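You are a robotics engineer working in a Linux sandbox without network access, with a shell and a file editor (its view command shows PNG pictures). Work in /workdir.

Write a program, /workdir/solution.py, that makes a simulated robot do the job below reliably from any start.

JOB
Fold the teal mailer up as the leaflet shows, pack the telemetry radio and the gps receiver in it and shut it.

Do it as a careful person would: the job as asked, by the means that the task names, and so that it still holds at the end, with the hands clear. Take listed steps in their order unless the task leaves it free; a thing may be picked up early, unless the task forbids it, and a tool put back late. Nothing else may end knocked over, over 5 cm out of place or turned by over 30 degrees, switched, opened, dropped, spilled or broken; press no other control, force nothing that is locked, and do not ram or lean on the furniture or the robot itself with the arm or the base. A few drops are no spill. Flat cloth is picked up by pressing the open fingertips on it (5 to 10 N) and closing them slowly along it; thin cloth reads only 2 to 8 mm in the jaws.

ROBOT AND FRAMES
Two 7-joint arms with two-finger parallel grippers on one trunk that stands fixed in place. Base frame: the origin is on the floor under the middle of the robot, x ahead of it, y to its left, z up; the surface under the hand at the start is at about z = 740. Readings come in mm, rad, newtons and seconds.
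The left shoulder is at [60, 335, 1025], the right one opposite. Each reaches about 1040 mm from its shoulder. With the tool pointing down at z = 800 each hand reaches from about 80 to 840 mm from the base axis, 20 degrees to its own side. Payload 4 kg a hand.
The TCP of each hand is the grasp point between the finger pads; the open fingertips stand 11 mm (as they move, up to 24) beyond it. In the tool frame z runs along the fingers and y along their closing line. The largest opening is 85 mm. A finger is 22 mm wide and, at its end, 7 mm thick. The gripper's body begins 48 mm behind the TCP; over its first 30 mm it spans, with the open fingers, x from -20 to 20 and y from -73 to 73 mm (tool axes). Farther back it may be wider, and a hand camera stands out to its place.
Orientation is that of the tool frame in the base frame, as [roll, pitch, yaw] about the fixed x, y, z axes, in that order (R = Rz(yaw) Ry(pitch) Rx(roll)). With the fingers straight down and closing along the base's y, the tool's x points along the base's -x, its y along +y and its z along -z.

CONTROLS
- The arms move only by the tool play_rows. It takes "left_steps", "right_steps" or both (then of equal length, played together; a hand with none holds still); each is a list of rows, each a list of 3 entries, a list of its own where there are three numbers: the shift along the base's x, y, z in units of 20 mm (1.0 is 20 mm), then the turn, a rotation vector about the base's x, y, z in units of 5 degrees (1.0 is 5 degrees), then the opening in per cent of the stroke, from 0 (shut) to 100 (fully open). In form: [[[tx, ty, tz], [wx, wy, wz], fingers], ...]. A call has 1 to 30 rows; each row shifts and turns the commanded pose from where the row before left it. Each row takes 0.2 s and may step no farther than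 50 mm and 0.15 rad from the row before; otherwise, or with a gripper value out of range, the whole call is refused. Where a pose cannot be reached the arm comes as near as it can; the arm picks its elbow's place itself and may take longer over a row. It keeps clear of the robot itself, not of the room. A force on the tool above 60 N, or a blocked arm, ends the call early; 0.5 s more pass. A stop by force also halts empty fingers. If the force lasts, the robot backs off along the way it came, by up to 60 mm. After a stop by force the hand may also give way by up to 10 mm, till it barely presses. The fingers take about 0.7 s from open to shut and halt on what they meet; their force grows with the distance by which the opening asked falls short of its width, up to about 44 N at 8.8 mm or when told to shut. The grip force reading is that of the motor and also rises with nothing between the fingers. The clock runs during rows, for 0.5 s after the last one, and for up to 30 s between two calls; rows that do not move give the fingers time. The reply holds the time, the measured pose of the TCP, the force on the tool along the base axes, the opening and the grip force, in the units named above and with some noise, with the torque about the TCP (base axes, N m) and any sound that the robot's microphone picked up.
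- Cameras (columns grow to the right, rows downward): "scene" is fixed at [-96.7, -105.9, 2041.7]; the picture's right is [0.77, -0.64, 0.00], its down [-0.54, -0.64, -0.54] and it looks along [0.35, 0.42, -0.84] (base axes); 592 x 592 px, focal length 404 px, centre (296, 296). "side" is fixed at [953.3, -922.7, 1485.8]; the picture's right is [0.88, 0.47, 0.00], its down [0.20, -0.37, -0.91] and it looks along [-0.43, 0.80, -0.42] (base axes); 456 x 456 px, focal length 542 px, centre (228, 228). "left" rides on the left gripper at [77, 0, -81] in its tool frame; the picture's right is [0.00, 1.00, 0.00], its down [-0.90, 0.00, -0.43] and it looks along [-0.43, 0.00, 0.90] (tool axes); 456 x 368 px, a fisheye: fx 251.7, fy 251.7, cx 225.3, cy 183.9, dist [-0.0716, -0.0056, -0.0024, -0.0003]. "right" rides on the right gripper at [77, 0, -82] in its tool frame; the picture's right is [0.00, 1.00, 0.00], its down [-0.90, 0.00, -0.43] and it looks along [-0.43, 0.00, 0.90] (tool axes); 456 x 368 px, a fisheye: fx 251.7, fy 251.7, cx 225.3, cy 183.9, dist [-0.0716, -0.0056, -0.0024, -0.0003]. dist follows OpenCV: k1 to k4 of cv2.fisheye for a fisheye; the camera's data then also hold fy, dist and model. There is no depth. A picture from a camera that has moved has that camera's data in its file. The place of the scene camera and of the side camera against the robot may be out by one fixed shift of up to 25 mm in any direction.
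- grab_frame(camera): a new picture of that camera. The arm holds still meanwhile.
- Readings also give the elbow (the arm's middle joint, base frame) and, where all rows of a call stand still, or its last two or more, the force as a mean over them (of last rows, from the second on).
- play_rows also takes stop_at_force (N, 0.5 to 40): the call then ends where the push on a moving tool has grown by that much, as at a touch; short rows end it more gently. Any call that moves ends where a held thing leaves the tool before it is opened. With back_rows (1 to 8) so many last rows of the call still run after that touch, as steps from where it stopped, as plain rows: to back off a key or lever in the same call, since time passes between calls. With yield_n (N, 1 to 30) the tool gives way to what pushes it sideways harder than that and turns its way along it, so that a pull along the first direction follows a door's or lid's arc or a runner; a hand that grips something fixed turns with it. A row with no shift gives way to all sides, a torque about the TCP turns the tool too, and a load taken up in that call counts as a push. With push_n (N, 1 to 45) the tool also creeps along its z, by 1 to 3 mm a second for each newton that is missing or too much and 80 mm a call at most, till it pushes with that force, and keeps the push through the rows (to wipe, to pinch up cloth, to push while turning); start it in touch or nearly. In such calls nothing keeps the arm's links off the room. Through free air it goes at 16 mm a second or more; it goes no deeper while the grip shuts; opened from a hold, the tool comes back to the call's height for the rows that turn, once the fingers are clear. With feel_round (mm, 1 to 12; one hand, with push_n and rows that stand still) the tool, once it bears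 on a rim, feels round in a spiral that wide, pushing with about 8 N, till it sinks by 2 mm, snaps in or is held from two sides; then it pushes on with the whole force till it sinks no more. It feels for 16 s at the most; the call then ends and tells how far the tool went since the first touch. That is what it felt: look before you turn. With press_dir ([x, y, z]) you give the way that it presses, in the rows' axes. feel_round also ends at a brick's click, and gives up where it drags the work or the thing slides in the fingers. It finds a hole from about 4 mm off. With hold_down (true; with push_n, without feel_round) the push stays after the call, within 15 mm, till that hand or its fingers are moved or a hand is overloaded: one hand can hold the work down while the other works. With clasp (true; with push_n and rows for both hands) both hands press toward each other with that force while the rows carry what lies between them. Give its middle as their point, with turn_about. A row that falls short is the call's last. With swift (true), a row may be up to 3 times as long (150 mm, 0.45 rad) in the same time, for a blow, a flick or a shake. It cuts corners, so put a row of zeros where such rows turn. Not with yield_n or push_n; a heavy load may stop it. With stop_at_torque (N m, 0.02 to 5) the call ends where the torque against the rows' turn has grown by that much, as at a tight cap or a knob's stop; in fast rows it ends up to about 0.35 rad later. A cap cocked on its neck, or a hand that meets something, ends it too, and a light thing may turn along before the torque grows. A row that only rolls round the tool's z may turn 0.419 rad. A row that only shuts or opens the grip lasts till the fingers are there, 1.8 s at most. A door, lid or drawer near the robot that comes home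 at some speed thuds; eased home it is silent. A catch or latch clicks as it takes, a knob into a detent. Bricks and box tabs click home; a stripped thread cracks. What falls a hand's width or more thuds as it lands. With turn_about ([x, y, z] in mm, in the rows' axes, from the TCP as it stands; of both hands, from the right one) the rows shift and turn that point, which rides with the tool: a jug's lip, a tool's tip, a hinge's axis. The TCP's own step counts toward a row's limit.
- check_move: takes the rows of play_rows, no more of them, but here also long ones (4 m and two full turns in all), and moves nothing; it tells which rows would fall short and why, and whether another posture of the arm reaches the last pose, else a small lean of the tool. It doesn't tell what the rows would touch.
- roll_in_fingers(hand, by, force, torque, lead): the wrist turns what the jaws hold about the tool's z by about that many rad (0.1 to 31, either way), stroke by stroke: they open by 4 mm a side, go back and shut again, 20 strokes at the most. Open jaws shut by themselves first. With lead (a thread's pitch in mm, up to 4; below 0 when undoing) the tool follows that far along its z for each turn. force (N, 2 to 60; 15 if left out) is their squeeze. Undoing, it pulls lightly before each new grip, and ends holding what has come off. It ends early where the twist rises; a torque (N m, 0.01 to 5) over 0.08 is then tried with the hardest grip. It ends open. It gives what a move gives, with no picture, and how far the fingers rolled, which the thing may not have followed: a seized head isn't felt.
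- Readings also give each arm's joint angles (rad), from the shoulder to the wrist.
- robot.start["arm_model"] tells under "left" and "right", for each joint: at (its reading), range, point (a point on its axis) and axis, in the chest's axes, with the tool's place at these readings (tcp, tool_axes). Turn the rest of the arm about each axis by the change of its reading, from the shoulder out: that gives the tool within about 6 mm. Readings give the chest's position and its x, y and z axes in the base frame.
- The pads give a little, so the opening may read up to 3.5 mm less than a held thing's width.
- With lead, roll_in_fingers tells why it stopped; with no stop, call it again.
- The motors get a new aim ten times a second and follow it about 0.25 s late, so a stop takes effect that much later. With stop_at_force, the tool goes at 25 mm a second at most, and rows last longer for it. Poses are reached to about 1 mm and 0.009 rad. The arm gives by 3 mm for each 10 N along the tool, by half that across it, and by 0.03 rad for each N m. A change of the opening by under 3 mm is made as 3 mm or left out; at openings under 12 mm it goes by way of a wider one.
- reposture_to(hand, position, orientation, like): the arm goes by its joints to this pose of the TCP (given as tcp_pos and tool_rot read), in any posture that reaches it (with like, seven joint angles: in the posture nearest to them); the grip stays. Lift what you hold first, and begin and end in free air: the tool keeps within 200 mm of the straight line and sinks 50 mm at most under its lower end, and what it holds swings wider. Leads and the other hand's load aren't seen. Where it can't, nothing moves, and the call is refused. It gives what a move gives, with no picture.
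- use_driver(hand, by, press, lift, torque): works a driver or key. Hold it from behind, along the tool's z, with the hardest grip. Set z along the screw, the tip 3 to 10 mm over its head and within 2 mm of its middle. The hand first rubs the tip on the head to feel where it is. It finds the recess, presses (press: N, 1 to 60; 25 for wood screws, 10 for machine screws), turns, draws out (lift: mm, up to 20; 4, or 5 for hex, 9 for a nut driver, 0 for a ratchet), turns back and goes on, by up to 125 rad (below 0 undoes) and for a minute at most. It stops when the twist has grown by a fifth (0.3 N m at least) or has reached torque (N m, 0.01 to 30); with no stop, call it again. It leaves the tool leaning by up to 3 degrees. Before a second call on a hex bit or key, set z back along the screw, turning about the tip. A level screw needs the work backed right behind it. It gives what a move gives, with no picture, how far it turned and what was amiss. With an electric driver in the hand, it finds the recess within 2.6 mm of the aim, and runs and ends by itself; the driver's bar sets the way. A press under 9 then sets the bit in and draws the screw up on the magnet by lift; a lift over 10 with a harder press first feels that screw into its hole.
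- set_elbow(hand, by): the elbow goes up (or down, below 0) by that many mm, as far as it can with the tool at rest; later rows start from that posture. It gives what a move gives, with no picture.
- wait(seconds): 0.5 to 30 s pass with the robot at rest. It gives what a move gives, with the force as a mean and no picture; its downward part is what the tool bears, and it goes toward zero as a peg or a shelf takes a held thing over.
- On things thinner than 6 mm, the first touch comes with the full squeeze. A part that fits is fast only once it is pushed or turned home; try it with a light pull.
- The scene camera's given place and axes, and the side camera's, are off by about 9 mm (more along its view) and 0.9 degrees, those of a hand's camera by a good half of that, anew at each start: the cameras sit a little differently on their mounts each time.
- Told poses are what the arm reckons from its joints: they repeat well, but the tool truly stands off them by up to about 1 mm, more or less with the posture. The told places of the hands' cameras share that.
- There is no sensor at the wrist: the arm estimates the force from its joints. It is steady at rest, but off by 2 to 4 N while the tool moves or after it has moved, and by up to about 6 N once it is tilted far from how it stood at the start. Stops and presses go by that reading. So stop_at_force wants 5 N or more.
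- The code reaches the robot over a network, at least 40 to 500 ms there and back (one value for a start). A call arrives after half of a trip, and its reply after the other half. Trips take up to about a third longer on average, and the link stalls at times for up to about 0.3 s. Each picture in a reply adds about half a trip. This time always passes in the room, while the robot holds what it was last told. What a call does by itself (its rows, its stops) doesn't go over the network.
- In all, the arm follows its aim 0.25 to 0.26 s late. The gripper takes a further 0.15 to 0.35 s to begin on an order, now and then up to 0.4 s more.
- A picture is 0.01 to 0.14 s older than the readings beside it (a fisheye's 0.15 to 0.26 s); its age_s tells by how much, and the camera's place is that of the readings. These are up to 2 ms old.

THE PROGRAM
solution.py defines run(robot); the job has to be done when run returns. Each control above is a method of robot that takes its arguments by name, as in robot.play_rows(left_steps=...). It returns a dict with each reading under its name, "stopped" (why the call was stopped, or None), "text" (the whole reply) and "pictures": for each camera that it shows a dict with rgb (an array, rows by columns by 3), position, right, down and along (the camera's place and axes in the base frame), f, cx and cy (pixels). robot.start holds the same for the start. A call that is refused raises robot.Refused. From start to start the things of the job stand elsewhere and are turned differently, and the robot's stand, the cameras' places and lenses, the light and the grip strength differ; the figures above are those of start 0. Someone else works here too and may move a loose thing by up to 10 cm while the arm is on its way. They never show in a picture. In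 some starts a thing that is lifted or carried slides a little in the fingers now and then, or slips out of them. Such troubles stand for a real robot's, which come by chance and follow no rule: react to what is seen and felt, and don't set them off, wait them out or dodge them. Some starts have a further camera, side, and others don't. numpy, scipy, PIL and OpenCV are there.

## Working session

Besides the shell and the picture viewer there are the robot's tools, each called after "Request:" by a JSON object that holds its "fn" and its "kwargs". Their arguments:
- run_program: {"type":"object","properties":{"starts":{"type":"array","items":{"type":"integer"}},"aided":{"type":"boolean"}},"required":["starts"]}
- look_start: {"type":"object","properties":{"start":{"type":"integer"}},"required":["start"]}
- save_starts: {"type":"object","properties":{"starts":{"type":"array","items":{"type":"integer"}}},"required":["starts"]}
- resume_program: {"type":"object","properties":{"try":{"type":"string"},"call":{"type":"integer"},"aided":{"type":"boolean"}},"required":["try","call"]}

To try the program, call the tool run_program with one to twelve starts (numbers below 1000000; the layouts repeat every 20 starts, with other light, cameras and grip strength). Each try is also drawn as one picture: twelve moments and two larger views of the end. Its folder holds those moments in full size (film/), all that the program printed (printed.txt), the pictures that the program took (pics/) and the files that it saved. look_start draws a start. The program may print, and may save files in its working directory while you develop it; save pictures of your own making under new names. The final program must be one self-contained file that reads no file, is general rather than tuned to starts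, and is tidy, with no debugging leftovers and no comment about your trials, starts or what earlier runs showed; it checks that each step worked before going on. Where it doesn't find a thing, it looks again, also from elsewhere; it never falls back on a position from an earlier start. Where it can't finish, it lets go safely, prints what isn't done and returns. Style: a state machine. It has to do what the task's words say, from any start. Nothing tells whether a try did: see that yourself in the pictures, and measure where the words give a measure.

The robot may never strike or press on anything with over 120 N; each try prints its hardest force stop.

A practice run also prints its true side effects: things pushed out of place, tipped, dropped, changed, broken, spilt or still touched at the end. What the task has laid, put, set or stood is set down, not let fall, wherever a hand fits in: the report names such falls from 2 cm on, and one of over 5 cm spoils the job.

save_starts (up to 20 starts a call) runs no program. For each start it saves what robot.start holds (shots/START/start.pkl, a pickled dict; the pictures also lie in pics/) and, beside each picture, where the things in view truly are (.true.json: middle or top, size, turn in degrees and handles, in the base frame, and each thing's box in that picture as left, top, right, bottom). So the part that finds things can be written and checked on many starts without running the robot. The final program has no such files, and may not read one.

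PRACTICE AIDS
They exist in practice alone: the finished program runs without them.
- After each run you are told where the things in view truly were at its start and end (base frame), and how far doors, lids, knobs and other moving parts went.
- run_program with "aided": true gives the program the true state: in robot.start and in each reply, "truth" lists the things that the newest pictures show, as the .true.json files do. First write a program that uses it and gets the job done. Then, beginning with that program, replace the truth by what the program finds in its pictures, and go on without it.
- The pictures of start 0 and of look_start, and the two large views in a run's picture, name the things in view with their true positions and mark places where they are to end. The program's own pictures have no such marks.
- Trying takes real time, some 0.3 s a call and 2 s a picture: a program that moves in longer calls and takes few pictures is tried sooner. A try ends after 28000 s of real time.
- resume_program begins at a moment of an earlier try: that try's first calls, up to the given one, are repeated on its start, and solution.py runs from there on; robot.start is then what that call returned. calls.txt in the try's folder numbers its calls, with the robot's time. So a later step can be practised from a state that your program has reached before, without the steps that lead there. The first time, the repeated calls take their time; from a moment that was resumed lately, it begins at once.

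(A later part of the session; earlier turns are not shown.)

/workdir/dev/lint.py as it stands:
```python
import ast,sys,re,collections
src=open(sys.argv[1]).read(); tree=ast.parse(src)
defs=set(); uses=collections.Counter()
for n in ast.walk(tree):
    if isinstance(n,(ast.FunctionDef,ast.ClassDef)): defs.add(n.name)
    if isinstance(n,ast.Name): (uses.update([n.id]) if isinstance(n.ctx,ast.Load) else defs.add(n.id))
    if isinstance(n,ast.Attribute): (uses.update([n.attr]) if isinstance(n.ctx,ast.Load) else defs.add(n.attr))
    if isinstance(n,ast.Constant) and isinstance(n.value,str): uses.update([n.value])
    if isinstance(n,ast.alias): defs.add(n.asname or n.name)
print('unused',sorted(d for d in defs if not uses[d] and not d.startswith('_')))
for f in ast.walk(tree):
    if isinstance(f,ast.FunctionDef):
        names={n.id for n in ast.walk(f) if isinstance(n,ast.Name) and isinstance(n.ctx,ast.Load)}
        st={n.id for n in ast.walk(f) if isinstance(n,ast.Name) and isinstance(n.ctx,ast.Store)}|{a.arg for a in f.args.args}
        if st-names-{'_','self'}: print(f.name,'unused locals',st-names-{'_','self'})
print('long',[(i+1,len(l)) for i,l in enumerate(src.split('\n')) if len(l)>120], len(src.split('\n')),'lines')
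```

```bash
cd /workdir && cmp solution.py v/cand2.py && echo same && python3 dev/lint.py solution.py; python3 dev/ends.py 069; ls v/a.png; cat dev/ends.py
```

```text
same
unused []
long [] 1730 lines
v/a.png
"""ends.py run: per start, the last look with both items in the open box and the last look at the shut box"""
import sys,glob,os,cv2,numpy as np
rows=[]
for d in sorted(glob.glob(f'/workdir/runs/{sys.argv[1]}_*')):
    P=sorted(glob.glob(d+'/pics/*_left.png')+glob.glob(d+'/pics/*_right.png'),key=lambda p:int(os.path.basename(p).split('_')[0]))
    lines=[l.strip() for l in open(d+'/printed.txt')]
    after=lines[lines.index('fold first wing'):] if 'fold first wing' in lines else []
    k=sum(3 if l.startswith('fold') else 2 for l in after if l.startswith(('fold','shut','press','reopen','slide','check')))
    ims=[cv2.imread(p)[20:220,140:320] for p in (P[-k-2],P[-1])]
    im=np.hstack(ims); cv2.putText(im,d.split('start')[1],(2,14),0,.5,(255,0,255),2); rows.append(im)
rows+=[0*rows[0]]*(-len(rows)%4)
cv2.imwrite('/workdir/v/a.png',np.vstack([np.hstack(rows[i:i+4]) for i in range(0,len(rows),4)]))
```

View /workdir/v/a.png

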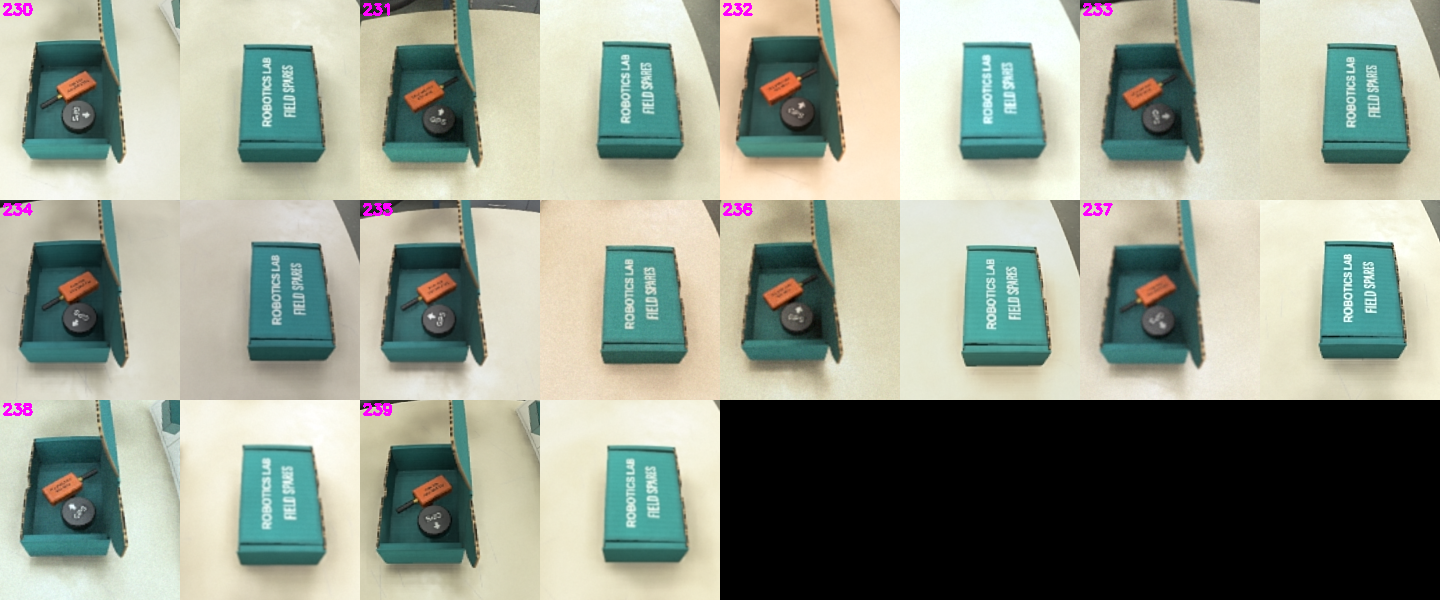

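```bash
cd /workdir && ls runs | tail -15; ls runs/069_*230*; cat runs/069_*230*/printed.txt; wc -l src/*
```

```text
068_start1042
068_start1047
068_start1048
068_start210
068_start214
069_start230
069_start231
069_start232
069_start233
069_start234
069_start235
069_start236
069_start237
069_start238
069_start239
calls.txt
film
film.png
pics
printed.txt
solution.py
survey
park gps receiver
slide
slide
slide
slide
slide
bend tuck
raise lid
slide
bend front
raise front
bend inner right
bend inner left
fold ears left
right walls left
roll wall left
fold ears right
roll wall right
pack telemetry radio
pack gps receiver
fold first wing
fold wing and tuck
shut lid
press lid
The mailer is folded, packed and shut.
      0 src/__pycache__
    228 src/a_base.py
    106 src/b_model.py
    212 src/c_sight.py
    240 src/d_bench.py
    299 src/e_strokes.py
    639 src/f_job.py
   1724 totalwc: src/__pycache__: Is a directory
```

Request:
{"fn": "run_program", "kwargs": {"starts": [220,221,222,223,224,225,226,227,228,229]}}

```text
start 220: the program ran to its end; ended at 926 s after 386 calls; force stops 0; side effects: none; picture: runs/070_start220/film.png
truly, at the start (base frame, mm): teal mailer middle [433.0, -46.0, 741.0], turned -42.0 degrees; telemetry radio middle [450.0, 255.0, 748.0], turned 165.0 degrees; teal mailer inside top [436.0, -43.0, 743.0], turned -42.0 degrees; gps receiver middle [362.0, -260.0, 748.0], turned -20.0 degrees; teal mailer right front ear middle [459.0, -180.0, 741.0], turned to -0.0 degrees (shut 90.0, open 0.0); teal mailer right wall top middle [546.0, -147.0, 741.0], turned to 0.0 degrees (shut 90.0, open 0.0); teal mailer right inner wall middle [570.0, -169.0, 741.0], turned to 0.0 degrees (shut 90.0, open 0.0); teal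 mailer right outer wall middle [521.0, -125.0, 741.0], turned to -0.0 degrees (shut 90.0, open 0.0); teal mailer left lid wing middle [470.0, 143.0, 741.0], turned to 0.0 degrees (shut 90.0, open 0.0); teal mailer tuck flap middle [596.0, 135.0, 741.0], turned to -0.0 degrees (shut 90.0, open 0.0); teal mailer lid middle [544.0, 77.0, 741.0], turned to -0.0 degrees (shut 90.0, open 0.0); teal mailer front wall middle [378.0, -108.0, 741.0], turned to 0.0 degrees (shut 90.0, open 0.0); teal mailer left back ear middle [407.0, 87.0, 741.0], turned to 0.0 degrees (shut 90.0, open 0.0); teal mailer right back ear middle [569.0, -58.0, 741.0], turned to 0.0 degrees (shut 90.0, open 0.0); teal mailer back wall middle [489.0, 16.0, 741.0], turned to -0.0 degrees (shut 90.0, open 0.0); teal mailer right lid wing middle [617.0, 11.0, 741.0], turned to 0.0 degrees (shut 90.0, open 0.0)
truly, at the end (base frame, mm): teal mailer middle [490.0, -38.0, 741.0], turned -97.0 degrees; telemetry radio middle [498.0, -8.0, 751.0], turned 27.0 degrees; teal mailer inside top [493.0, -39.0, 743.0], turned -97.0 degrees; teal mailer right wall top middle [480.0, -123.0, 800.0], turned to 91.5 degrees (shut 90.0, open 0.0); teal mailer left wall top middle [499.0, 47.0, 801.0], turned to 86.0 degrees (shut 90.0, open 0.0); teal mailer right outer wall middle [479.0, -126.0, 771.0], turned to 89.5 degrees (shut 90.0, open 0.0); teal mailer right back ear middle [509.0, -126.0, 769.0], turned to 89.5 degrees (shut 90.0, open 0.0); teal mailer right lid wing middle [482.0, -110.0, 777.0], turned to 103.3 degrees (shut 90.0, open 0.0); teal mailer left outer wall middle [500.0, 50.0, 771.0], turned to 89.5 degrees (shut 90.0, open 0.0); teal mailer right inner wall middle [480.0, -119.0, 771.0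], turned to 87.8 degrees (shut 90.0, open 0.0); teal mailer left back ear middle [529.0, 43.0, 769.0], turned to 89.5 degrees (shut 90.0, open 0.0); teal mailer left inner wall middle [499.0, 43.0, 772.0], turned to 93.3 degrees (shut 90.0, open 0.0); teal mailer left lid wing middle [499.0, 34.0, 777.0], turned to 101.2 degrees (shut 90.0, open 0.0); teal mailer right front ear middle [449.0, -119.0, 770.0], turned to 89.5 degrees (shut 90.0, open 0.0); teal mailer left front ear middle [469.0, 50.0, 770.0], turned to 89.5 degrees (shut 90.0, open 0.0); teal mailer lid middle [490.0, -38.0, 798.0], turned to 91.5 degrees (shut 90.0, open 0.0)
truly, parts that move: teal mailer right front ear turns from 90 (shut) to 0 (open) degrees: -0 at the start, -19.9 to 168 on the way, 89.5 at the end; teal mailer right wall top turns from 90 (shut) to 0 (open) degrees: 0 at the start, 0 to 92.8 on the way, 91.5 at the end; teal mailer right inner wall turns from 90 (shut) to 0 (open) degrees: 0 at the start, 0 to 134.5 on the way, 87.8 at the end; teal mailer right outer wall turns from 90 (shut) to 0 (open) degrees: -0 at the start, -0 to 90.5 on the way, 89.5 at the end; teal mailer left lid wing turns from 90 (shut) to 0 (open) degrees: 0 at the start, 0 to 172 on the way, 101.2 at the end; teal mailer tuck flap turns from 90 (shut) to 0 (open) degrees: -0 at the start, -0 to 111.4 on the way, 88 at the end; teal mailer lid turns from 90 (shut) to 0 (open) degrees: -0 at the start, -1.3 to 91.5 on the way, 91.5 at the end; teal mailer front wall turns from 90 (shut) to 0 (open) degrees: 0 at the start, 0 to 143.5 on the way, 89.4 at the end
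survey
park telemetry radio
park gps receiver
slide
slide
bend tuck
raise lid
slide
bend front
raise front
bend inner right
bend inner left
fold ears left
right walls left
roll wall left
fold ears right
roll wall right
pack telemetry radio
pack gps receiver
fold first wing
fold wing and tuck
shut lid
press lid
The mailer is folded, packed and shut.

start 221: the program ran to its end; ended at 918 s after 350 calls; force stops 0; side effects: none; picture: runs/070_start221/film.png
truly, at the start (base frame, mm): teal mailer middle [426.0, 43.0, 741.0], turned -78.0 degrees; telemetry radio middle [511.0, 325.0, 748.0], turned -122.0 degrees; teal mailer inside top [430.0, 44.0, 743.0], turned -78.0 degrees; gps receiver middle [443.0, -304.0, 748.0], turned -109.0 degrees; teal mailer left lid wing middle [568.0, 174.0, 741.0], turned to 0.0 degrees (shut 90.0, open 0.0); teal mailer right inner wall middle [465.0, -136.0, 741.0], turned to 0.0 degrees (shut 90.0, open 0.0); teal mailer left back ear middle [484.0, 167.0, 741.0], turned to 0.0 degrees (shut 90.0, open 0.0); teal mailer right wall top middle [458.0, -104.0, 741.0], turned to 0.0 degrees (shut 90.0, open 0.0); teal mailer left inner wall middle [388.0, 222.0, 741.0], turned to 0.0 degrees (shut 90.0, open 0.0); teal mailer left wall top middle [394.0, 190.0, 741.0], turned to 0.0 degrees (shut 90.0, open 0.0); teal mailer right outer wall middle [451.0, -72.0, 741.0], turned to -0.0 degrees (shut 90.0, open 0.0); teal mailer left outer wall middle [401.0, 158.0, 741.0], turned to -0.0 degrees (shut 90.0, open 0.0); teal mailer right back ear middle [530.0, -46.0, 741.0], turned to 0.0 degrees (shut 90.0, open 0.0); teal mailer right front ear middle [369.0, -81.0, 741.0], turned to -0.0 degrees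 (shut 90.0, open 0.0); teal mailer lid middle [588.0, 78.0, 741.0], turned to -0.0 degrees (shut 90.0, open 0.0); teal mailer tuck flap middle [664.0, 95.0, 741.0], turned to -0.0 degrees (shut 90.0, open 0.0)
truly, at the end (base frame, mm): teal mailer middle [509.0, 3.0, 741.0], turned -95.0 degrees; telemetry radio middle [504.0, 23.0, 751.0], turned -149.0 degrees; teal mailer inside top [513.0, 3.0, 743.0], turned -95.0 degrees; gps receiver middle [523.0, -25.0, 751.0], turned -118.0 degrees; teal mailer right wall top middle [502.0, -82.0, 800.0], turned to 92.0 degrees (shut 90.0, open 0.0); teal mailer left wall top middle [516.0, 88.0, 801.0], turned to 87.7 degrees (shut 90.0, open 0.0); teal mailer right outer wall middle [502.0, -85.0, 771.0], turned to 89.5 degrees (shut 90.0, open 0.0); teal mailer left outer wall middle [516.0, 91.0, 771.0], turned to 89.5 degrees (shut 90.0, open 0.0); teal mailer right back ear middle [532.0, -84.0, 769.0], turned to 89.5 degrees (shut 90.0, open 0.0); teal mailer right lid wing middle [504.0, -69.0, 777.0], turned to 103.3 degrees (shut 90.0, open 0.0); teal mailer left back ear middle [546.0, 86.0, 769.0], turned to 89.5 degrees (shut 90.0, open 0.0); teal mailer right inner wall middle [502.0, -78.0, 771.0], turned to 87.3 degrees (shut 90.0, open 0.0); teal mailer left lid wing middle [516.0, 76.0, 777.0], turned to 101.2 degrees (shut 90.0, open 0.0); teal mailer left inner wall middle [516.0, 84.0, 772.0], turned to 91.6 degrees (shut 90.0, open 0.0); teal mailer right front ear middle [472.0, -79.0, 770.0], turned to 89.5 degrees (shut 90.0, open 0.0); teal mailer left front ear middle [486.0, 91.0, 770.0], turned to 89.5 degrees (shut 90.0, open 0.0)
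truly, parts that move: teal mailer left lid wing turns from 90 (shut) to 0 (open) degrees: 0 at the start, 0 to 172 on the way, 101.2 at the end; teal mailer right inner wall turns from 90 (shut) to 0 (open) degrees: 0 at the start, 0 to 135.1 on the way, 87.3 at the end; teal mailer left back ear turns from 90 (shut) to 0 (open) degrees: 0 at the start, -20.1 to 161.6 on the way, 89.5 at the end; teal mailer right wall top turns from 90 (shut) to 0 (open) degrees: 0 at the start, 0 to 93.2 on the way, 92 at the end; teal mailer left inner wall turns from 90 (shut) to 0 (open) degrees: 0 at the start, 0 to 133.3 on the way, 91.6 at the end; teal mailer left wall top turns from 90 (shut) to 0 (open) degrees: 0 at the start, -0.1 to 91.8 on the way, 87.7 at the end; teal mailer right outer wall turns from 90 (shut) to 0 (open) degrees: -0 at the start, -0 to 90.6 on the way, 89.5 at the end; teal mailer left outer wall turns from 90 (shut) to 0 (open) degrees: -0 at the start, -0.1 to 90.8 on the way, 89.5 at the end
survey
slide
bend tuck
raise lid
slide
bend front
raise front
bend inner right
bend inner left
fold ears left
right walls left
roll wall left
fold ears right
roll wall right
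pack telemetry radio
pack gps receiver
fold first wing
fold wing and tuck
shut lid
press lid
The mailer is folded, packed and shut.

start 222: the program ran to its end; ended at 850 s after 377 calls; force stops 0; side effects: none; picture: runs/070_start222/film.png
truly, at the start (base frame, mm): teal mailer middle [584.0, 25.0, 741.0], turned -62.0 degrees; telemetry radio middle [368.0, 195.0, 748.0], turned -73.0 degrees; teal mailer inside top [587.0, 27.0, 743.0], turned -62.0 degrees; gps receiver middle [807.0, -212.0, 748.0], turned 103.0 degrees; teal mailer left inner wall middle [497.0, 186.0, 741.0], turned to 0.0 degrees (shut 90.0, open 0.0); teal mailer left wall top middle [512.0, 158.0, 741.0], turned to 0.0 degrees (shut 90.0, open 0.0); teal mailer left outer wall middle [527.0, 129.0, 741.0], turned to -0.0 degrees (shut 90.0, open 0.0); teal mailer left back ear middle [604.0, 160.0, 741.0], turned to 0.0 degrees (shut 90.0, open 0.0); teal mailer right front ear middle [563.0, -110.0, 741.0], turned to -0.0 degrees (shut 90.0, open 0.0); teal mailer left front ear middle [460.0, 82.0, 741.0], turned to -0.0 degrees (shut 90.0, open 0.0); teal mailer right inner wall middle [671.0, -136.0, 741.0], turned to 0.0 degrees (shut 90.0, open 0.0); teal mailer left lid wing middle [683.0, 191.0, 741.0], turned to 0.0 degrees (shut 90.0, open 0.0); teal mailer right wall top middle [655.0, -108.0, 741.0], turned to 0.0 degrees (shut 90.0, open 0.0); teal mailer right outer wall middle [640.0, -79.0, 741.0], turned to -0.0 degrees (shut 90.0, open 0.0); teal mailer back wall middle [657.0, 65.0, 741.0], turned to -0.0 degrees (shut 90.0, open 0.0); teal mailer front wall middle [510.0, -14.0, 741.0], turned to 0.0 degrees (shut 90.0, open 0.0)
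truly, at the end (base frame, mm): teal mailer middle [505.0, 98.0, 741.0], turned -81.0 degrees; telemetry radio middle [498.0, 116.0, 751.0], turned -137.0 degrees; teal mailer inside top [509.0, 99.0, 743.0], turned -81.0 degrees; gps receiver middle [523.0, 73.0, 751.0], turned 108.0 degrees; teal mailer left wall top middle [492.0, 183.0, 801.0], turned to 89.8 degrees (shut 90.0, open 0.0); teal mailer right wall top middle [518.0, 14.0, 801.0], turned to 88.9 degrees (shut 90.0, open 0.0); teal mailer left outer wall middle [492.0, 186.0, 771.0], turned to 89.5 degrees (shut 90.0, open 0.0); teal mailer right outer wall middle [518.0, 11.0, 771.0], turned to 89.5 degrees (shut 90.0, open 0.0); teal mailer left back ear middle [522.0, 187.0, 769.0], turned to 89.5 degrees (shut 90.0, open 0.0); teal mailer left lid wing middle [495.0, 171.0, 777.0], turned to 100.7 degrees (shut 90.0, open 0.0); teal mailer left inner wall middle [493.0, 179.0, 772.0], turned to 89.5 degrees (shut 90.0, open 0.0); teal mailer right back ear middle [547.0, 18.0, 769.0], turned to 89.5 degrees (shut 90.0, open 0.0); teal mailer right lid wing middle [516.0, 27.0, 778.0], turned to 103.3 degrees (shut 90.0, open 0.0); teal mailer right inner wall middle [517.0, 18.0, 772.0], turned to 90.4 degrees (shut 90.0, open 0.0); teal mailer left front ear middle [462.0, 178.0, 770.0], turned to 89.5 degrees (shut 90.0, open 0.0); teal mailer right front ear middle [487.0, 10.0, 770.0], turned to 89.5 degrees (shut 90.0, open 0.0)
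truly, parts that move: teal mailer left inner wall turns from 90 (shut) to 0 (open) degrees: 0 at the start, 0 to 131.7 on the way, 89.5 at the end; teal mailer left wall top turns from 90 (shut) to 0 (open) degrees: 0 at the start, 0 to 93.8 on the way, 89.8 at the end; teal mailer left outer wall turns from 90 (shut) to 0 (open) degrees: -0 at the start, -0 to 90.8 on the way, 89.5 at the end; teal mailer left back ear turns from 90 (shut) to 0 (open) degrees: 0 at the start, -18 to 162.8 on the way, 89.5 at the end; teal mailer right front ear turns from 90 (shut) to 0 (open) degrees: -0 at the start, -14.9 to 165.1 on the way, 89.5 at the end; teal mailer left front ear turns from 90 (shut) to 0 (open) degrees: -0 at the start, -14.9 to 162 on the way, 89.5 at the end; teal mailer right inner wall turns from 90 (shut) to 0 (open) degrees: 0 at the start, 0 to 134.3 on the way, 90.4 at the end; teal mailer left lid wing turns from 90 (shut) to 0 (open) degrees: 0 at the start, 0 to 172 on the way, 100.7 at the end
survey
park telemetry radio
slide
slide
bend tuck
raise lid
slide
bend front
raise front
bend inner right
bend inner left
fold ears left
right walls left
roll wall left
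fold ears right
roll wall right
pack telemetry radio
pack gps receiver
fold first wing
fold wing and tuck
shut lid
press lid
The mailer is folded, packed and shut.

start 223: the program ran to its end; ended at 799 s after 384 calls; force stops 0; side effects: none; picture: runs/070_start223/film.png
truly, at the start (base frame, mm): teal mailer middle [414.0, -33.0, 741.0], turned -112.0 degrees; telemetry radio middle [480.0, 231.0, 748.0], turned -25.0 degrees; teal mailer inside top [418.0, -34.0, 743.0], turned -112.0 degrees; gps receiver middle [516.0, -327.0, 748.0], turned -179.0 degrees; teal mailer left inner wall middle [482.0, 137.0, 741.0], turned to 0.0 degrees (shut 90.0, open 0.0); teal mailer left wall top middle [470.0, 107.0, 741.0], turned to 0.0 degrees (shut 90.0, open 0.0); teal mailer left outer wall middle [458.0, 77.0, 741.0], turned to -0.0 degrees (shut 90.0, open 0.0); teal mailer left back ear middle [531.0, 38.0, 741.0], turned to 0.0 degrees (shut 90.0, open 0.0); teal mailer right back ear middle [450.0, -164.0, 741.0], turned to 0.0 degrees (shut 90.0, open 0.0); teal mailer right lid wing middle [532.0, -186.0, 741.0], turned to 0.0 degrees (shut 90.0, open 0.0); teal mailer left front ear middle [378.0, 99.0, 741.0], turned to -0.0 degrees (shut 90.0, open 0.0); teal mailer right inner wall middle [346.0, -203.0, 741.0], turned to 0.0 degrees (shut 90.0, open 0.0); teal mailer right wall top middle [358.0, -173.0, 741.0], turned to 0.0 degrees (shut 90.0, open 0.0); teal mailer right outer wall middle [370.0, -142.0, 741.0], turned to -0.0 degrees (shut 90.0, open 0.0); teal mailer left lid wing middle [605.0, -3.0, 741.0], turned to 0.0 degrees (shut 90.0, open 0.0); teal mailer back wall middle [492.0, -64.0, 741.0], turned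 to -0.0 degrees (shut 90.0, open 0.0)
truly, at the end (base frame, mm): teal mailer middle [516.0, 4.0, 741.0], turned -96.0 degrees; telemetry radio middle [512.0, 24.0, 751.0], turned -151.0 degrees; teal mailer inside top [520.0, 3.0, 743.0], turned -96.0 degrees; gps receiver middle [529.0, -27.0, 751.0], turned -175.0 degrees; teal mailer right wall top middle [507.0, -81.0, 800.0], turned to 91.3 degrees (shut 90.0, open 0.0); teal mailer left wall top middle [525.0, 88.0, 801.0], turned to 88.2 degrees (shut 90.0, open 0.0); teal mailer right outer wall middle [506.0, -84.0, 771.0], turned to 89.5 degrees (shut 90.0, open 0.0); teal mailer left outer wall middle [526.0, 92.0, 771.0], turned to 89.5 degrees (shut 90.0, open 0.0); teal mailer right back ear middle [536.0, -84.0, 769.0], turned to 89.5 degrees (shut 90.0, open 0.0); teal mailer right lid wing middle [509.0, -68.0, 777.0], turned to 103.3 degrees (shut 90.0, open 0.0); teal mailer left back ear middle [555.0, 85.0, 769.0], turned to 89.5 degrees (shut 90.0, open 0.0); teal mailer right inner wall middle [507.0, -77.0, 771.0], turned to 88.0 degrees (shut 90.0, open 0.0); teal mailer left lid wing middle [525.0, 76.0, 777.0], turned to 100.6 degrees (shut 90.0, open 0.0); teal mailer left inner wall middle [525.0, 85.0, 772.0], turned to 91.1 degrees (shut 90.0, open 0.0); teal mailer right front ear middle [476.0, -78.0, 770.0], turned to 89.5 degrees (shut 90.0, open 0.0); teal mailer left front ear middle [495.0, 92.0, 770.0], turned to 89.5 degrees (shut 90.0, open 0.0)
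truly, parts that move: teal mailer left inner wall turns from 90 (shut) to 0 (open) degrees: 0 at the start, 0 to 132.5 on the way, 91.1 at the end; teal mailer left wall top turns from 90 (shut) to 0 (open) degrees: 0 at the start, -0.1 to 92.5 on the way, 88.2 at the end; teal mailer left outer wall turns from 90 (shut) to 0 (open) degrees: -0 at the start, -0.1 to 91 on the way, 89.5 at the end; teal mailer left back ear turns from 90 (shut) to 0 (open) degrees: 0 at the start, -17.4 to 163.5 on the way, 89.5 at the end; teal mailer right back ear turns from 90 (shut) to 0 (open) degrees: 0 at the start, -17.4 to 162.8 on the way, 89.5 at the end; teal mailer right lid wing turns from 90 (shut) to 0 (open) degrees: 0 at the start, -16.4 to 172 on the way, 103.3 at the end; teal mailer left front ear turns from 90 (shut) to 0 (open) degrees: -0 at the start, -19.6 to 160.8 on the way, 89.5 at the end; teal mailer right inner wall turns from 90 (shut) to 0 (open) degrees: 0 at the start, 0 to 135.9 on the way, 88 at the end
survey
park telemetry radio
slide
slide
bend tuck
raise lid
slide
bend front
raise front
bend inner right
bend inner left
fold ears left
right walls left
roll wall left
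fold ears right
roll wall right
park telemetry radio
pack telemetry radio
pack gps receiver
fold first wing
fold wing and tuck
shut lid
press lid
The mailer is folded, packed and shut.

start 224: the program ran to its end; ended at 835 s after 393 calls; force stops 0; side effects: none; picture: runs/070_start224/film.png
truly, at the start (base frame, mm): teal mailer middle [573.0, 41.0, 741.0], turned 25.0 degrees; telemetry radio middle [707.0, 335.0, 748.0], turned -61.0 degrees; teal mailer inside top [571.0, 45.0, 743.0], turned 25.0 degrees; gps receiver middle [646.0, -132.0, 748.0], turned -80.0 degrees; teal mailer lid middle [504.0, 191.0, 741.0], turned to -0.0 degrees (shut 90.0, open 0.0); teal mailer tuck flap middle [472.0, 263.0, 741.0], turned to -0.0 degrees (shut 90.0, open 0.0); teal mailer right lid wing middle [593.0, 233.0, 741.0], turned to 0.0 degrees (shut 90.0, open 0.0); teal mailer left lid wing middle [414.0, 151.0, 741.0], turned to 0.0 degrees (shut 90.0, open 0.0); teal mailer back wall middle [538.0, 117.0, 741.0], turned to -0.0 degrees (shut 90.0, open 0.0); teal mailer right back ear middle [637.0, 161.0, 741.0], turned to 0.0 degrees (shut 90.0, open 0.0); teal mailer left back ear middle [440.0, 71.0, 741.0], turned to 0.0 degrees (shut 90.0, open 0.0); teal mailer left front ear middle [508.0, -79.0, 741.0], turned to -0.0 degrees (shut 90.0, open 0.0); teal mailer left inner wall middle [406.0, -35.0, 741.0], turned to 0.0 degrees (shut 90.0, open 0.0); teal mailer left wall top middle [435.0, -22.0, 741.0], turned to 0.0 degrees (shut 90.0, open 0.0); teal mailer right outer wall middle [680.0, 90.0, 741.0], turned to -0.0 degrees (shut 90.0, open 0.0); teal mailer left outer wall middle [465.0, -8.0, 741.0], turned to -0.0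 degrees (shut 90.0, open 0.0)
truly, at the end (base frame, mm): teal mailer middle [527.0, 7.0, 741.0], turned -96.0 degrees; telemetry radio middle [521.0, 27.0, 751.0], turned -149.0 degrees; gps receiver middle [537.0, -21.0, 751.0], turned -79.0 degrees; teal mailer right wall top middle [518.0, -78.0, 801.0], turned to 89.9 degrees (shut 90.0, open 0.0); teal mailer left wall top middle [535.0, 92.0, 801.0], turned to 89.2 degrees (shut 90.0, open 0.0); teal mailer right outer wall middle [518.0, -81.0, 771.0], turned to 89.5 degrees (shut 90.0, open 0.0); teal mailer left outer wall middle [536.0, 95.0, 771.0], turned to 89.5 degrees (shut 90.0, open 0.0); teal mailer right back ear middle [547.0, -81.0, 769.0], turned to 89.5 degrees (shut 90.0, open 0.0); teal mailer right lid wing middle [520.0, -65.0, 777.0], turned to 103.3 degrees (shut 90.0, open 0.0); teal mailer right inner wall middle [518.0, -74.0, 772.0], turned to 89.4 degrees (shut 90.0, open 0.0); teal mailer left lid wing middle [535.0, 79.0, 777.0], turned to 100.7 degrees (shut 90.0, open 0.0); teal mailer left inner wall middle [535.0, 88.0, 772.0], turned to 90.1 degrees (shut 90.0, open 0.0); teal mailer right front ear middle [487.0, -75.0, 770.0], turned to 89.5 degrees (shut 90.0, open 0.0); teal mailer left front ear middle [505.0, 95.0, 770.0], turned to 89.5 degrees (shut 90.0, open 0.0); teal mailer lid middle [527.0, 7.0, 798.0], turned to 91.5 degrees (shut 90.0, open 0.0); teal mailer back wall middle [580.0, 1.0, 771.0], turned to 91.0 degrees (shut 90.0, open 0.0)
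truly, parts that move: teal mailer lid turns from 90 (shut) to 0 (open) degrees: -0 at the start, -0 to 91.5 on the way, 91.5 at the end; teal mailer tuck flap turns from 90 (shut) to 0 (open) degrees: -0 at the start, -0 to 107.9 on the way, 88 at the end; teal mailer right lid wing turns from 90 (shut) to 0 (open) degrees: 0 at the start, -22.1 to 172 on the way, 103.3 at the end; teal mailer left lid wing turns from 90 (shut) to 0 (open) degrees: 0 at the start, 0 to 172 on the way, 100.7 at the end; teal mailer back wall turns from 90 (shut) to 0 (open) degrees: -0 at the start, -0 to 144.2 on the way, 91 at the end; teal mailer right back ear turns from 90 (shut) to 0 (open) degrees: 0 at the start, -17.8 to 168.1 on the way, 89.5 at the end; teal mailer left back ear turns from 90 (shut) to 0 (open) degrees: 0 at the start, -17.8 to 162 on the way, 89.5 at the end; teal mailer left front ear turns from 90 (shut) to 0 (open) degrees: -0 at the start, -18.5 to 160.8 on the way, 89.5 at the end
survey
park gps receiver
slide
slide
slide
slide
bend tuck
raise lid
slide
bend front
raise front
bend inner right
bend inner left
fold ears left
right walls left
roll wall left
fold ears right
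roll wall right
pack telemetry radio
pack gps receiver
fold first wing
fold wing and tuck
shut lid
press lid
The mailer is folded, packed and shut.

start 225: the program ran to its end; ended at 948 s after 463 calls; force stops 0; side effects: none; picture: runs/070_start225/film.png
truly, at the start (base frame, mm): teal mailer middle [502.0, 51.0, 741.0], turned -88.0 degrees; telemetry radio middle [673.0, 293.0, 748.0], turned 66.0 degrees; teal mailer inside top [506.0, 51.0, 743.0], turned -88.0 degrees; gps receiver middle [495.0, -283.0, 748.0], turned -111.0 degrees; teal mailer left wall top middle [496.0, 201.0, 741.0], turned to 0.0 degrees (shut 90.0, open 0.0); teal mailer left outer wall middle [498.0, 169.0, 741.0], turned to -0.0 degrees (shut 90.0, open 0.0); teal mailer left inner wall middle [495.0, 234.0, 741.0], turned to 0.0 degrees (shut 90.0, open 0.0); teal mailer left back ear middle [580.0, 162.0, 741.0], turned to 0.0 degrees (shut 90.0, open 0.0); teal mailer left front ear middle [416.0, 156.0, 741.0], turned to -0.0 degrees (shut 90.0, open 0.0); teal mailer right front ear middle [424.0, -61.0, 741.0], turned to -0.0 degrees (shut 90.0, open 0.0); teal mailer right inner wall middle [509.0, -132.0, 741.0], turned to 0.0 degrees (shut 90.0, open 0.0); teal mailer right wall top middle [508.0, -100.0, 741.0], turned to 0.0 degrees (shut 90.0, open 0.0); teal mailer right outer wall middle [507.0, -67.0, 741.0], turned to -0.0 degrees (shut 90.0, open 0.0); teal mailer left lid wing middle [664.0, 155.0, 741.0], turned to 0.0 degrees (shut 90.0, open 0.0); teal mailer back wall middle [586.0, 54.0, 741.0], turned to -0.0 degrees (shut 90.0, open 0.0); teal mailer front wall middle [419.0, 47.0, 741.0], turned to 0.0 degrees (shut 90.0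, open 0.0)
truly, at the end (base frame, mm): teal mailer middle [509.0, -42.0, 741.0], turned -87.0 degrees; telemetry radio middle [673.0, 293.0, 748.0], turned 66.0 degrees; teal mailer inside top [513.0, -42.0, 743.0], turned -87.0 degrees; gps receiver middle [505.0, -310.0, 748.0], turned -97.0 degrees; teal mailer right lid wing middle [645.0, -134.0, 823.0], turned to -6.8 degrees (shut 90.0, open 0.0); teal mailer left wall top middle [503.0, 86.0, 789.0], turned to 38.5 degrees (shut 90.0, open 0.0); teal mailer left inner wall middle [505.0, 60.0, 804.0], turned to 68.1 degrees (shut 90.0, open 0.0); teal mailer right inner wall middle [518.0, -223.0, 751.0], turned to 18.6 degrees (shut 90.0, open 0.0); teal mailer right front ear middle [447.0, -154.0, 766.0], turned to -3.9 degrees (shut 90.0, open 0.0); teal mailer right back ear middle [588.0, -147.0, 762.0], turned to -2.4 degrees (shut 90.0, open 0.0); teal mailer left lid wing middle [634.0, 62.0, 825.0], turned to 0.2 degrees (shut 90.0, open 0.0); teal mailer right wall top middle [516.0, -193.0, 742.0], turned to 0.5 degrees (shut 90.0, open 0.0); teal mailer right outer wall middle [515.0, -160.0, 742.0], turned to 0.0 degrees (shut 90.0, open 0.0); teal mailer tuck flap middle [683.0, -34.0, 887.0], turned to 19.4 degrees (shut 90.0, open 0.0); teal mailer left back ear middle [561.0, 50.0, 778.0], turned to 79.3 degrees (shut 90.0, open 0.0); teal mailer left outer wall middle [504.0, 66.0, 763.0], turned to 47.4 degrees (shut 90.0, open 0.0)
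truly, parts that move: teal mailer left wall top turns from 90 (shut) to 0 (open) degrees: 0 at the start, 0 to 73.4 on the way, 38.5 at the end; teal mailer left outer wall turns from 90 (shut) to 0 (open) degrees: -0 at the start, -0.1 to 130.8 on the way, 47.4 at the end; teal mailer left inner wall turns from 90 (shut) to 0 (open) degrees: 0 at the start, 0 to 132.6 on the way, 68.1 at the end; teal mailer left back ear turns from 90 (shut) to 0 (open) degrees: 0 at the start, -16.9 to 160.8 on the way, 79.3 at the end; teal mailer left front ear turns from 90 (shut) to 0 (open) degrees: -0 at the start, -18.1 to 159.9 on the way, 75.1 at the end; teal mailer right front ear turns from 90 (shut) to 0 (open) degrees: -0 at the start, -18.1 to -0 on the way, -3.9 at the end; teal mailer right inner wall turns from 90 (shut) to 0 (open) degrees: 0 at the start, 0 to 46.8 on the way, 18.6 at the end; teal mailer right wall top turns from 90 (shut) to 0 (open) degrees: 0 at the start, 0 to 14.5 on the way, 0.5 at the end
survey
park gps receiver
slide
bend tuck
raise lid
slide
bend front
raise front
bend inner right
bend inner left
fold ears left
right walls left
roll wall left
fold ears left
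slide
  something lies under the fingertips
check
slide
  something lies under the fingertips
check
slide
  something lies under the fingertips
check
slide
  something lies under the fingertips
check
slide
  something lies under the fingertips
check
slide
  something lies under the fingertips
check
slide
slide
slide
slide
slide
slide
slide
slide
slide
slide
slide
slide
slide
slide
slide
slide
"slide" keeps failing. Not done: folding the mailer, packing the telemetry radio, packing the gps receiver, shutting the lid.

start 226: the program ran to its end; ended at 1004 s after 446 calls; force stops 0; side effects: none; picture: runs/070_start226/film.png
truly, at the start (base frame, mm): teal mailer middle [538.0, -124.0, 741.0], turned 57.0 degrees; telemetry radio middle [594.0, 180.0, 748.0], turned -71.0 degrees; teal mailer inside top [534.0, -122.0, 743.0], turned 57.0 degrees; gps receiver middle [558.0, -343.0, 748.0], turned -180.0 degrees; teal mailer right lid wing middle [452.0, 48.0, 741.0], turned to 0.0 degrees (shut 90.0, open 0.0); teal mailer right back ear middle [528.0, 11.0, 741.0], turned to 0.0 degrees (shut 90.0, open 0.0); teal mailer right inner wall middle [637.0, 30.0, 741.0], turned to 0.0 degrees (shut 90.0, open 0.0); teal mailer right wall top middle [620.0, 2.0, 741.0], turned to 0.0 degrees (shut 90.0, open 0.0); teal mailer right outer wall middle [602.0, -25.0, 741.0], turned to -0.0 degrees (shut 90.0, open 0.0); teal mailer left inner wall middle [439.0, -278.0, 741.0], turned to 0.0 degrees (shut 90.0, open 0.0); teal mailer left wall top middle [456.0, -251.0, 741.0], turned to 0.0 degrees (shut 90.0, open 0.0); teal mailer left outer wall middle [474.0, -224.0, 741.0], turned to -0.0 degrees (shut 90.0, open 0.0); teal mailer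 lid middle [399.0, -35.0, 741.0], turned to -0.0 degrees (shut 90.0, open 0.0); teal mailer left front ear middle [548.0, -260.0, 741.0], turned to -0.0 degrees (shut 90.0, open 0.0); teal mailer back wall middle [468.0, -79.0, 741.0], turned to -0.0 degrees (shut 90.0, open 0.0); teal mailer left back ear middle [410.0, -171.0, 741.0], turned to 0.0 degrees (shut 90.0, open 0.0)
truly, at the end (base frame, mm): teal mailer middle [502.0, -12.0, 741.0], turned -97.0 degrees; telemetry radio middle [500.0, 7.0, 751.0], turned -150.0 degrees; teal mailer inside top [506.0, -13.0, 743.0], turned -97.0 degrees; gps receiver middle [511.0, -39.0, 751.0], turned -177.0 degrees; teal mailer left wall top middle [512.0, 73.0, 801.0], turned to 88.6 degrees (shut 90.0, open 0.0); teal mailer right wall top middle [492.0, -97.0, 800.0], turned to 91.4 degrees (shut 90.0, open 0.0); teal mailer left outer wall middle [512.0, 76.0, 771.0], turned to 89.5 degrees (shut 90.0, open 0.0); teal mailer right outer wall middle [491.0, -100.0, 771.0], turned to 89.5 degrees (shut 90.0, open 0.0); teal mailer left back ear middle [542.0, 69.0, 769.0], turned to 89.5 degrees (shut 90.0, open 0.0); teal mailer right back ear middle [521.0, -100.0, 769.0], turned to 89.5 degrees (shut 90.0, open 0.0); teal mailer left lid wing middle [511.0, 60.0, 777.0], turned to 100.8 degrees (shut 90.0, open 0.0); teal mailer left inner wall middle [512.0, 69.0, 772.0], turned to 90.7 degrees (shut 90.0, open 0.0); teal mailer right lid wing middle [494.0, -84.0, 777.0], turned to 103.3 degrees (shut 90.0, open 0.0); teal mailer right inner wall middle [492.0, -93.0, 771.0], turned to 87.9 degrees (shut 90.0, open 0.0); teal mailer left front ear middle [482.0, 76.0, 770.0], turned to 89.5 degrees (shut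 90.0, open 0.0); teal mailer right front ear middle [462.0, -93.0, 770.0], turned to 89.5 degrees (shut 90.0, open 0.0)
truly, parts that move: teal mailer right lid wing turns from 90 (shut) to 0 (open) degrees: 0 at the start, -19.1 to 172 on the way, 103.3 at the end; teal mailer right back ear turns from 90 (shut) to 0 (open) degrees: 0 at the start, -17.7 to 164.5 on the way, 89.5 at the end; teal mailer right inner wall turns from 90 (shut) to 0 (open) degrees: 0 at the start, 0 to 134.2 on the way, 87.9 at the end; teal mailer right wall top turns from 90 (shut) to 0 (open) degrees: 0 at the start, 0 to 92.6 on the way, 91.4 at the end; teal mailer right outer wall turns from 90 (shut) to 0 (open) degrees: -0 at the start, -0 to 90.6 on the way, 89.5 at the end; teal mailer left inner wall turns from 90 (shut) to 0 (open) degrees: 0 at the start, 0 to 130.8 on the way, 90.7 at the end; teal mailer left wall top turns from 90 (shut) to 0 (open) degrees: 0 at the start, 0 to 92.9 on the way, 88.6 at the end; teal mailer left outer wall turns from 90 (shut) to 0 (open) degrees: -0 at the start, -0.1 to 90.9 on the way, 89.5 at the end
survey
park telemetry radio
slide
slide
slide
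slide
slide
slide
bend tuck
raise lid
slide
bend front
bend front
raise front
slide
bend inner right
bend inner left
fold ears left
right walls left
roll wall left
fold ears right
roll wall right
pack telemetry radio
stow telemetry radio
pack gps receiver
fold first wing
fold wing and tuck
shut lid
press lid
The mailer is folded, packed and shut.

start 227: the program ran to its end; ended at 920 s after 397 calls; force stops 0; side effects: none; picture: runs/070_start227/film.png
truly, at the start (base frame, mm): teal mailer middle [453.0, -107.0, 741.0], turned 140.0 degrees; telemetry radio middle [547.0, 89.0, 748.0], turned -156.0 degrees; teal mailer inside top [451.0, -110.0, 743.0], turned 140.0 degrees; gps receiver middle [495.0, -412.0, 748.0], turned 122.0 degrees; teal mailer right front ear middle [423.0, 26.0, 741.0], turned to -0.0 degrees (shut 90.0, open 0.0); teal mailer left lid wing middle [422.0, -297.0, 741.0], turned to 0.0 degrees (shut 90.0, open 0.0); teal mailer front wall middle [507.0, -43.0, 741.0], turned to 0.0 degrees (shut 90.0, open 0.0); teal mailer right outer wall middle [363.0, -31.0, 741.0], turned to -0.0 degrees (shut 90.0, open 0.0); teal mailer right wall top middle [338.0, -10.0, 741.0], turned to 0.0 degrees (shut 90.0, open 0.0); teal mailer right inner wall middle [313.0, 11.0, 741.0], turned to 0.0 degrees (shut 90.0, open 0.0); teal mailer left back ear middle [484.0, -239.0, 741.0], turned to 0.0 degrees (shut 90.0, open 0.0); teal mailer tuck flap middle [296.0, -293.0, 741.0], turned to -0.0 degrees (shut 90.0, open 0.0); teal mailer left inner wall middle [593.0, -224.0, 741.0], turned to 0.0 degrees (shut 90.0, open 0.0); teal mailer lid middle [347.0, -233.0, 741.0], turned to -0.0 degrees (shut 90.0, open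 0.0); teal mailer left wall top middle [569.0, -204.0, 741.0], turned to 0.0 degrees (shut 90.0, open 0.0); teal mailer left outer wall middle [544.0, -183.0, 741.0], turned to -0.0 degrees (shut 90.0, open 0.0)
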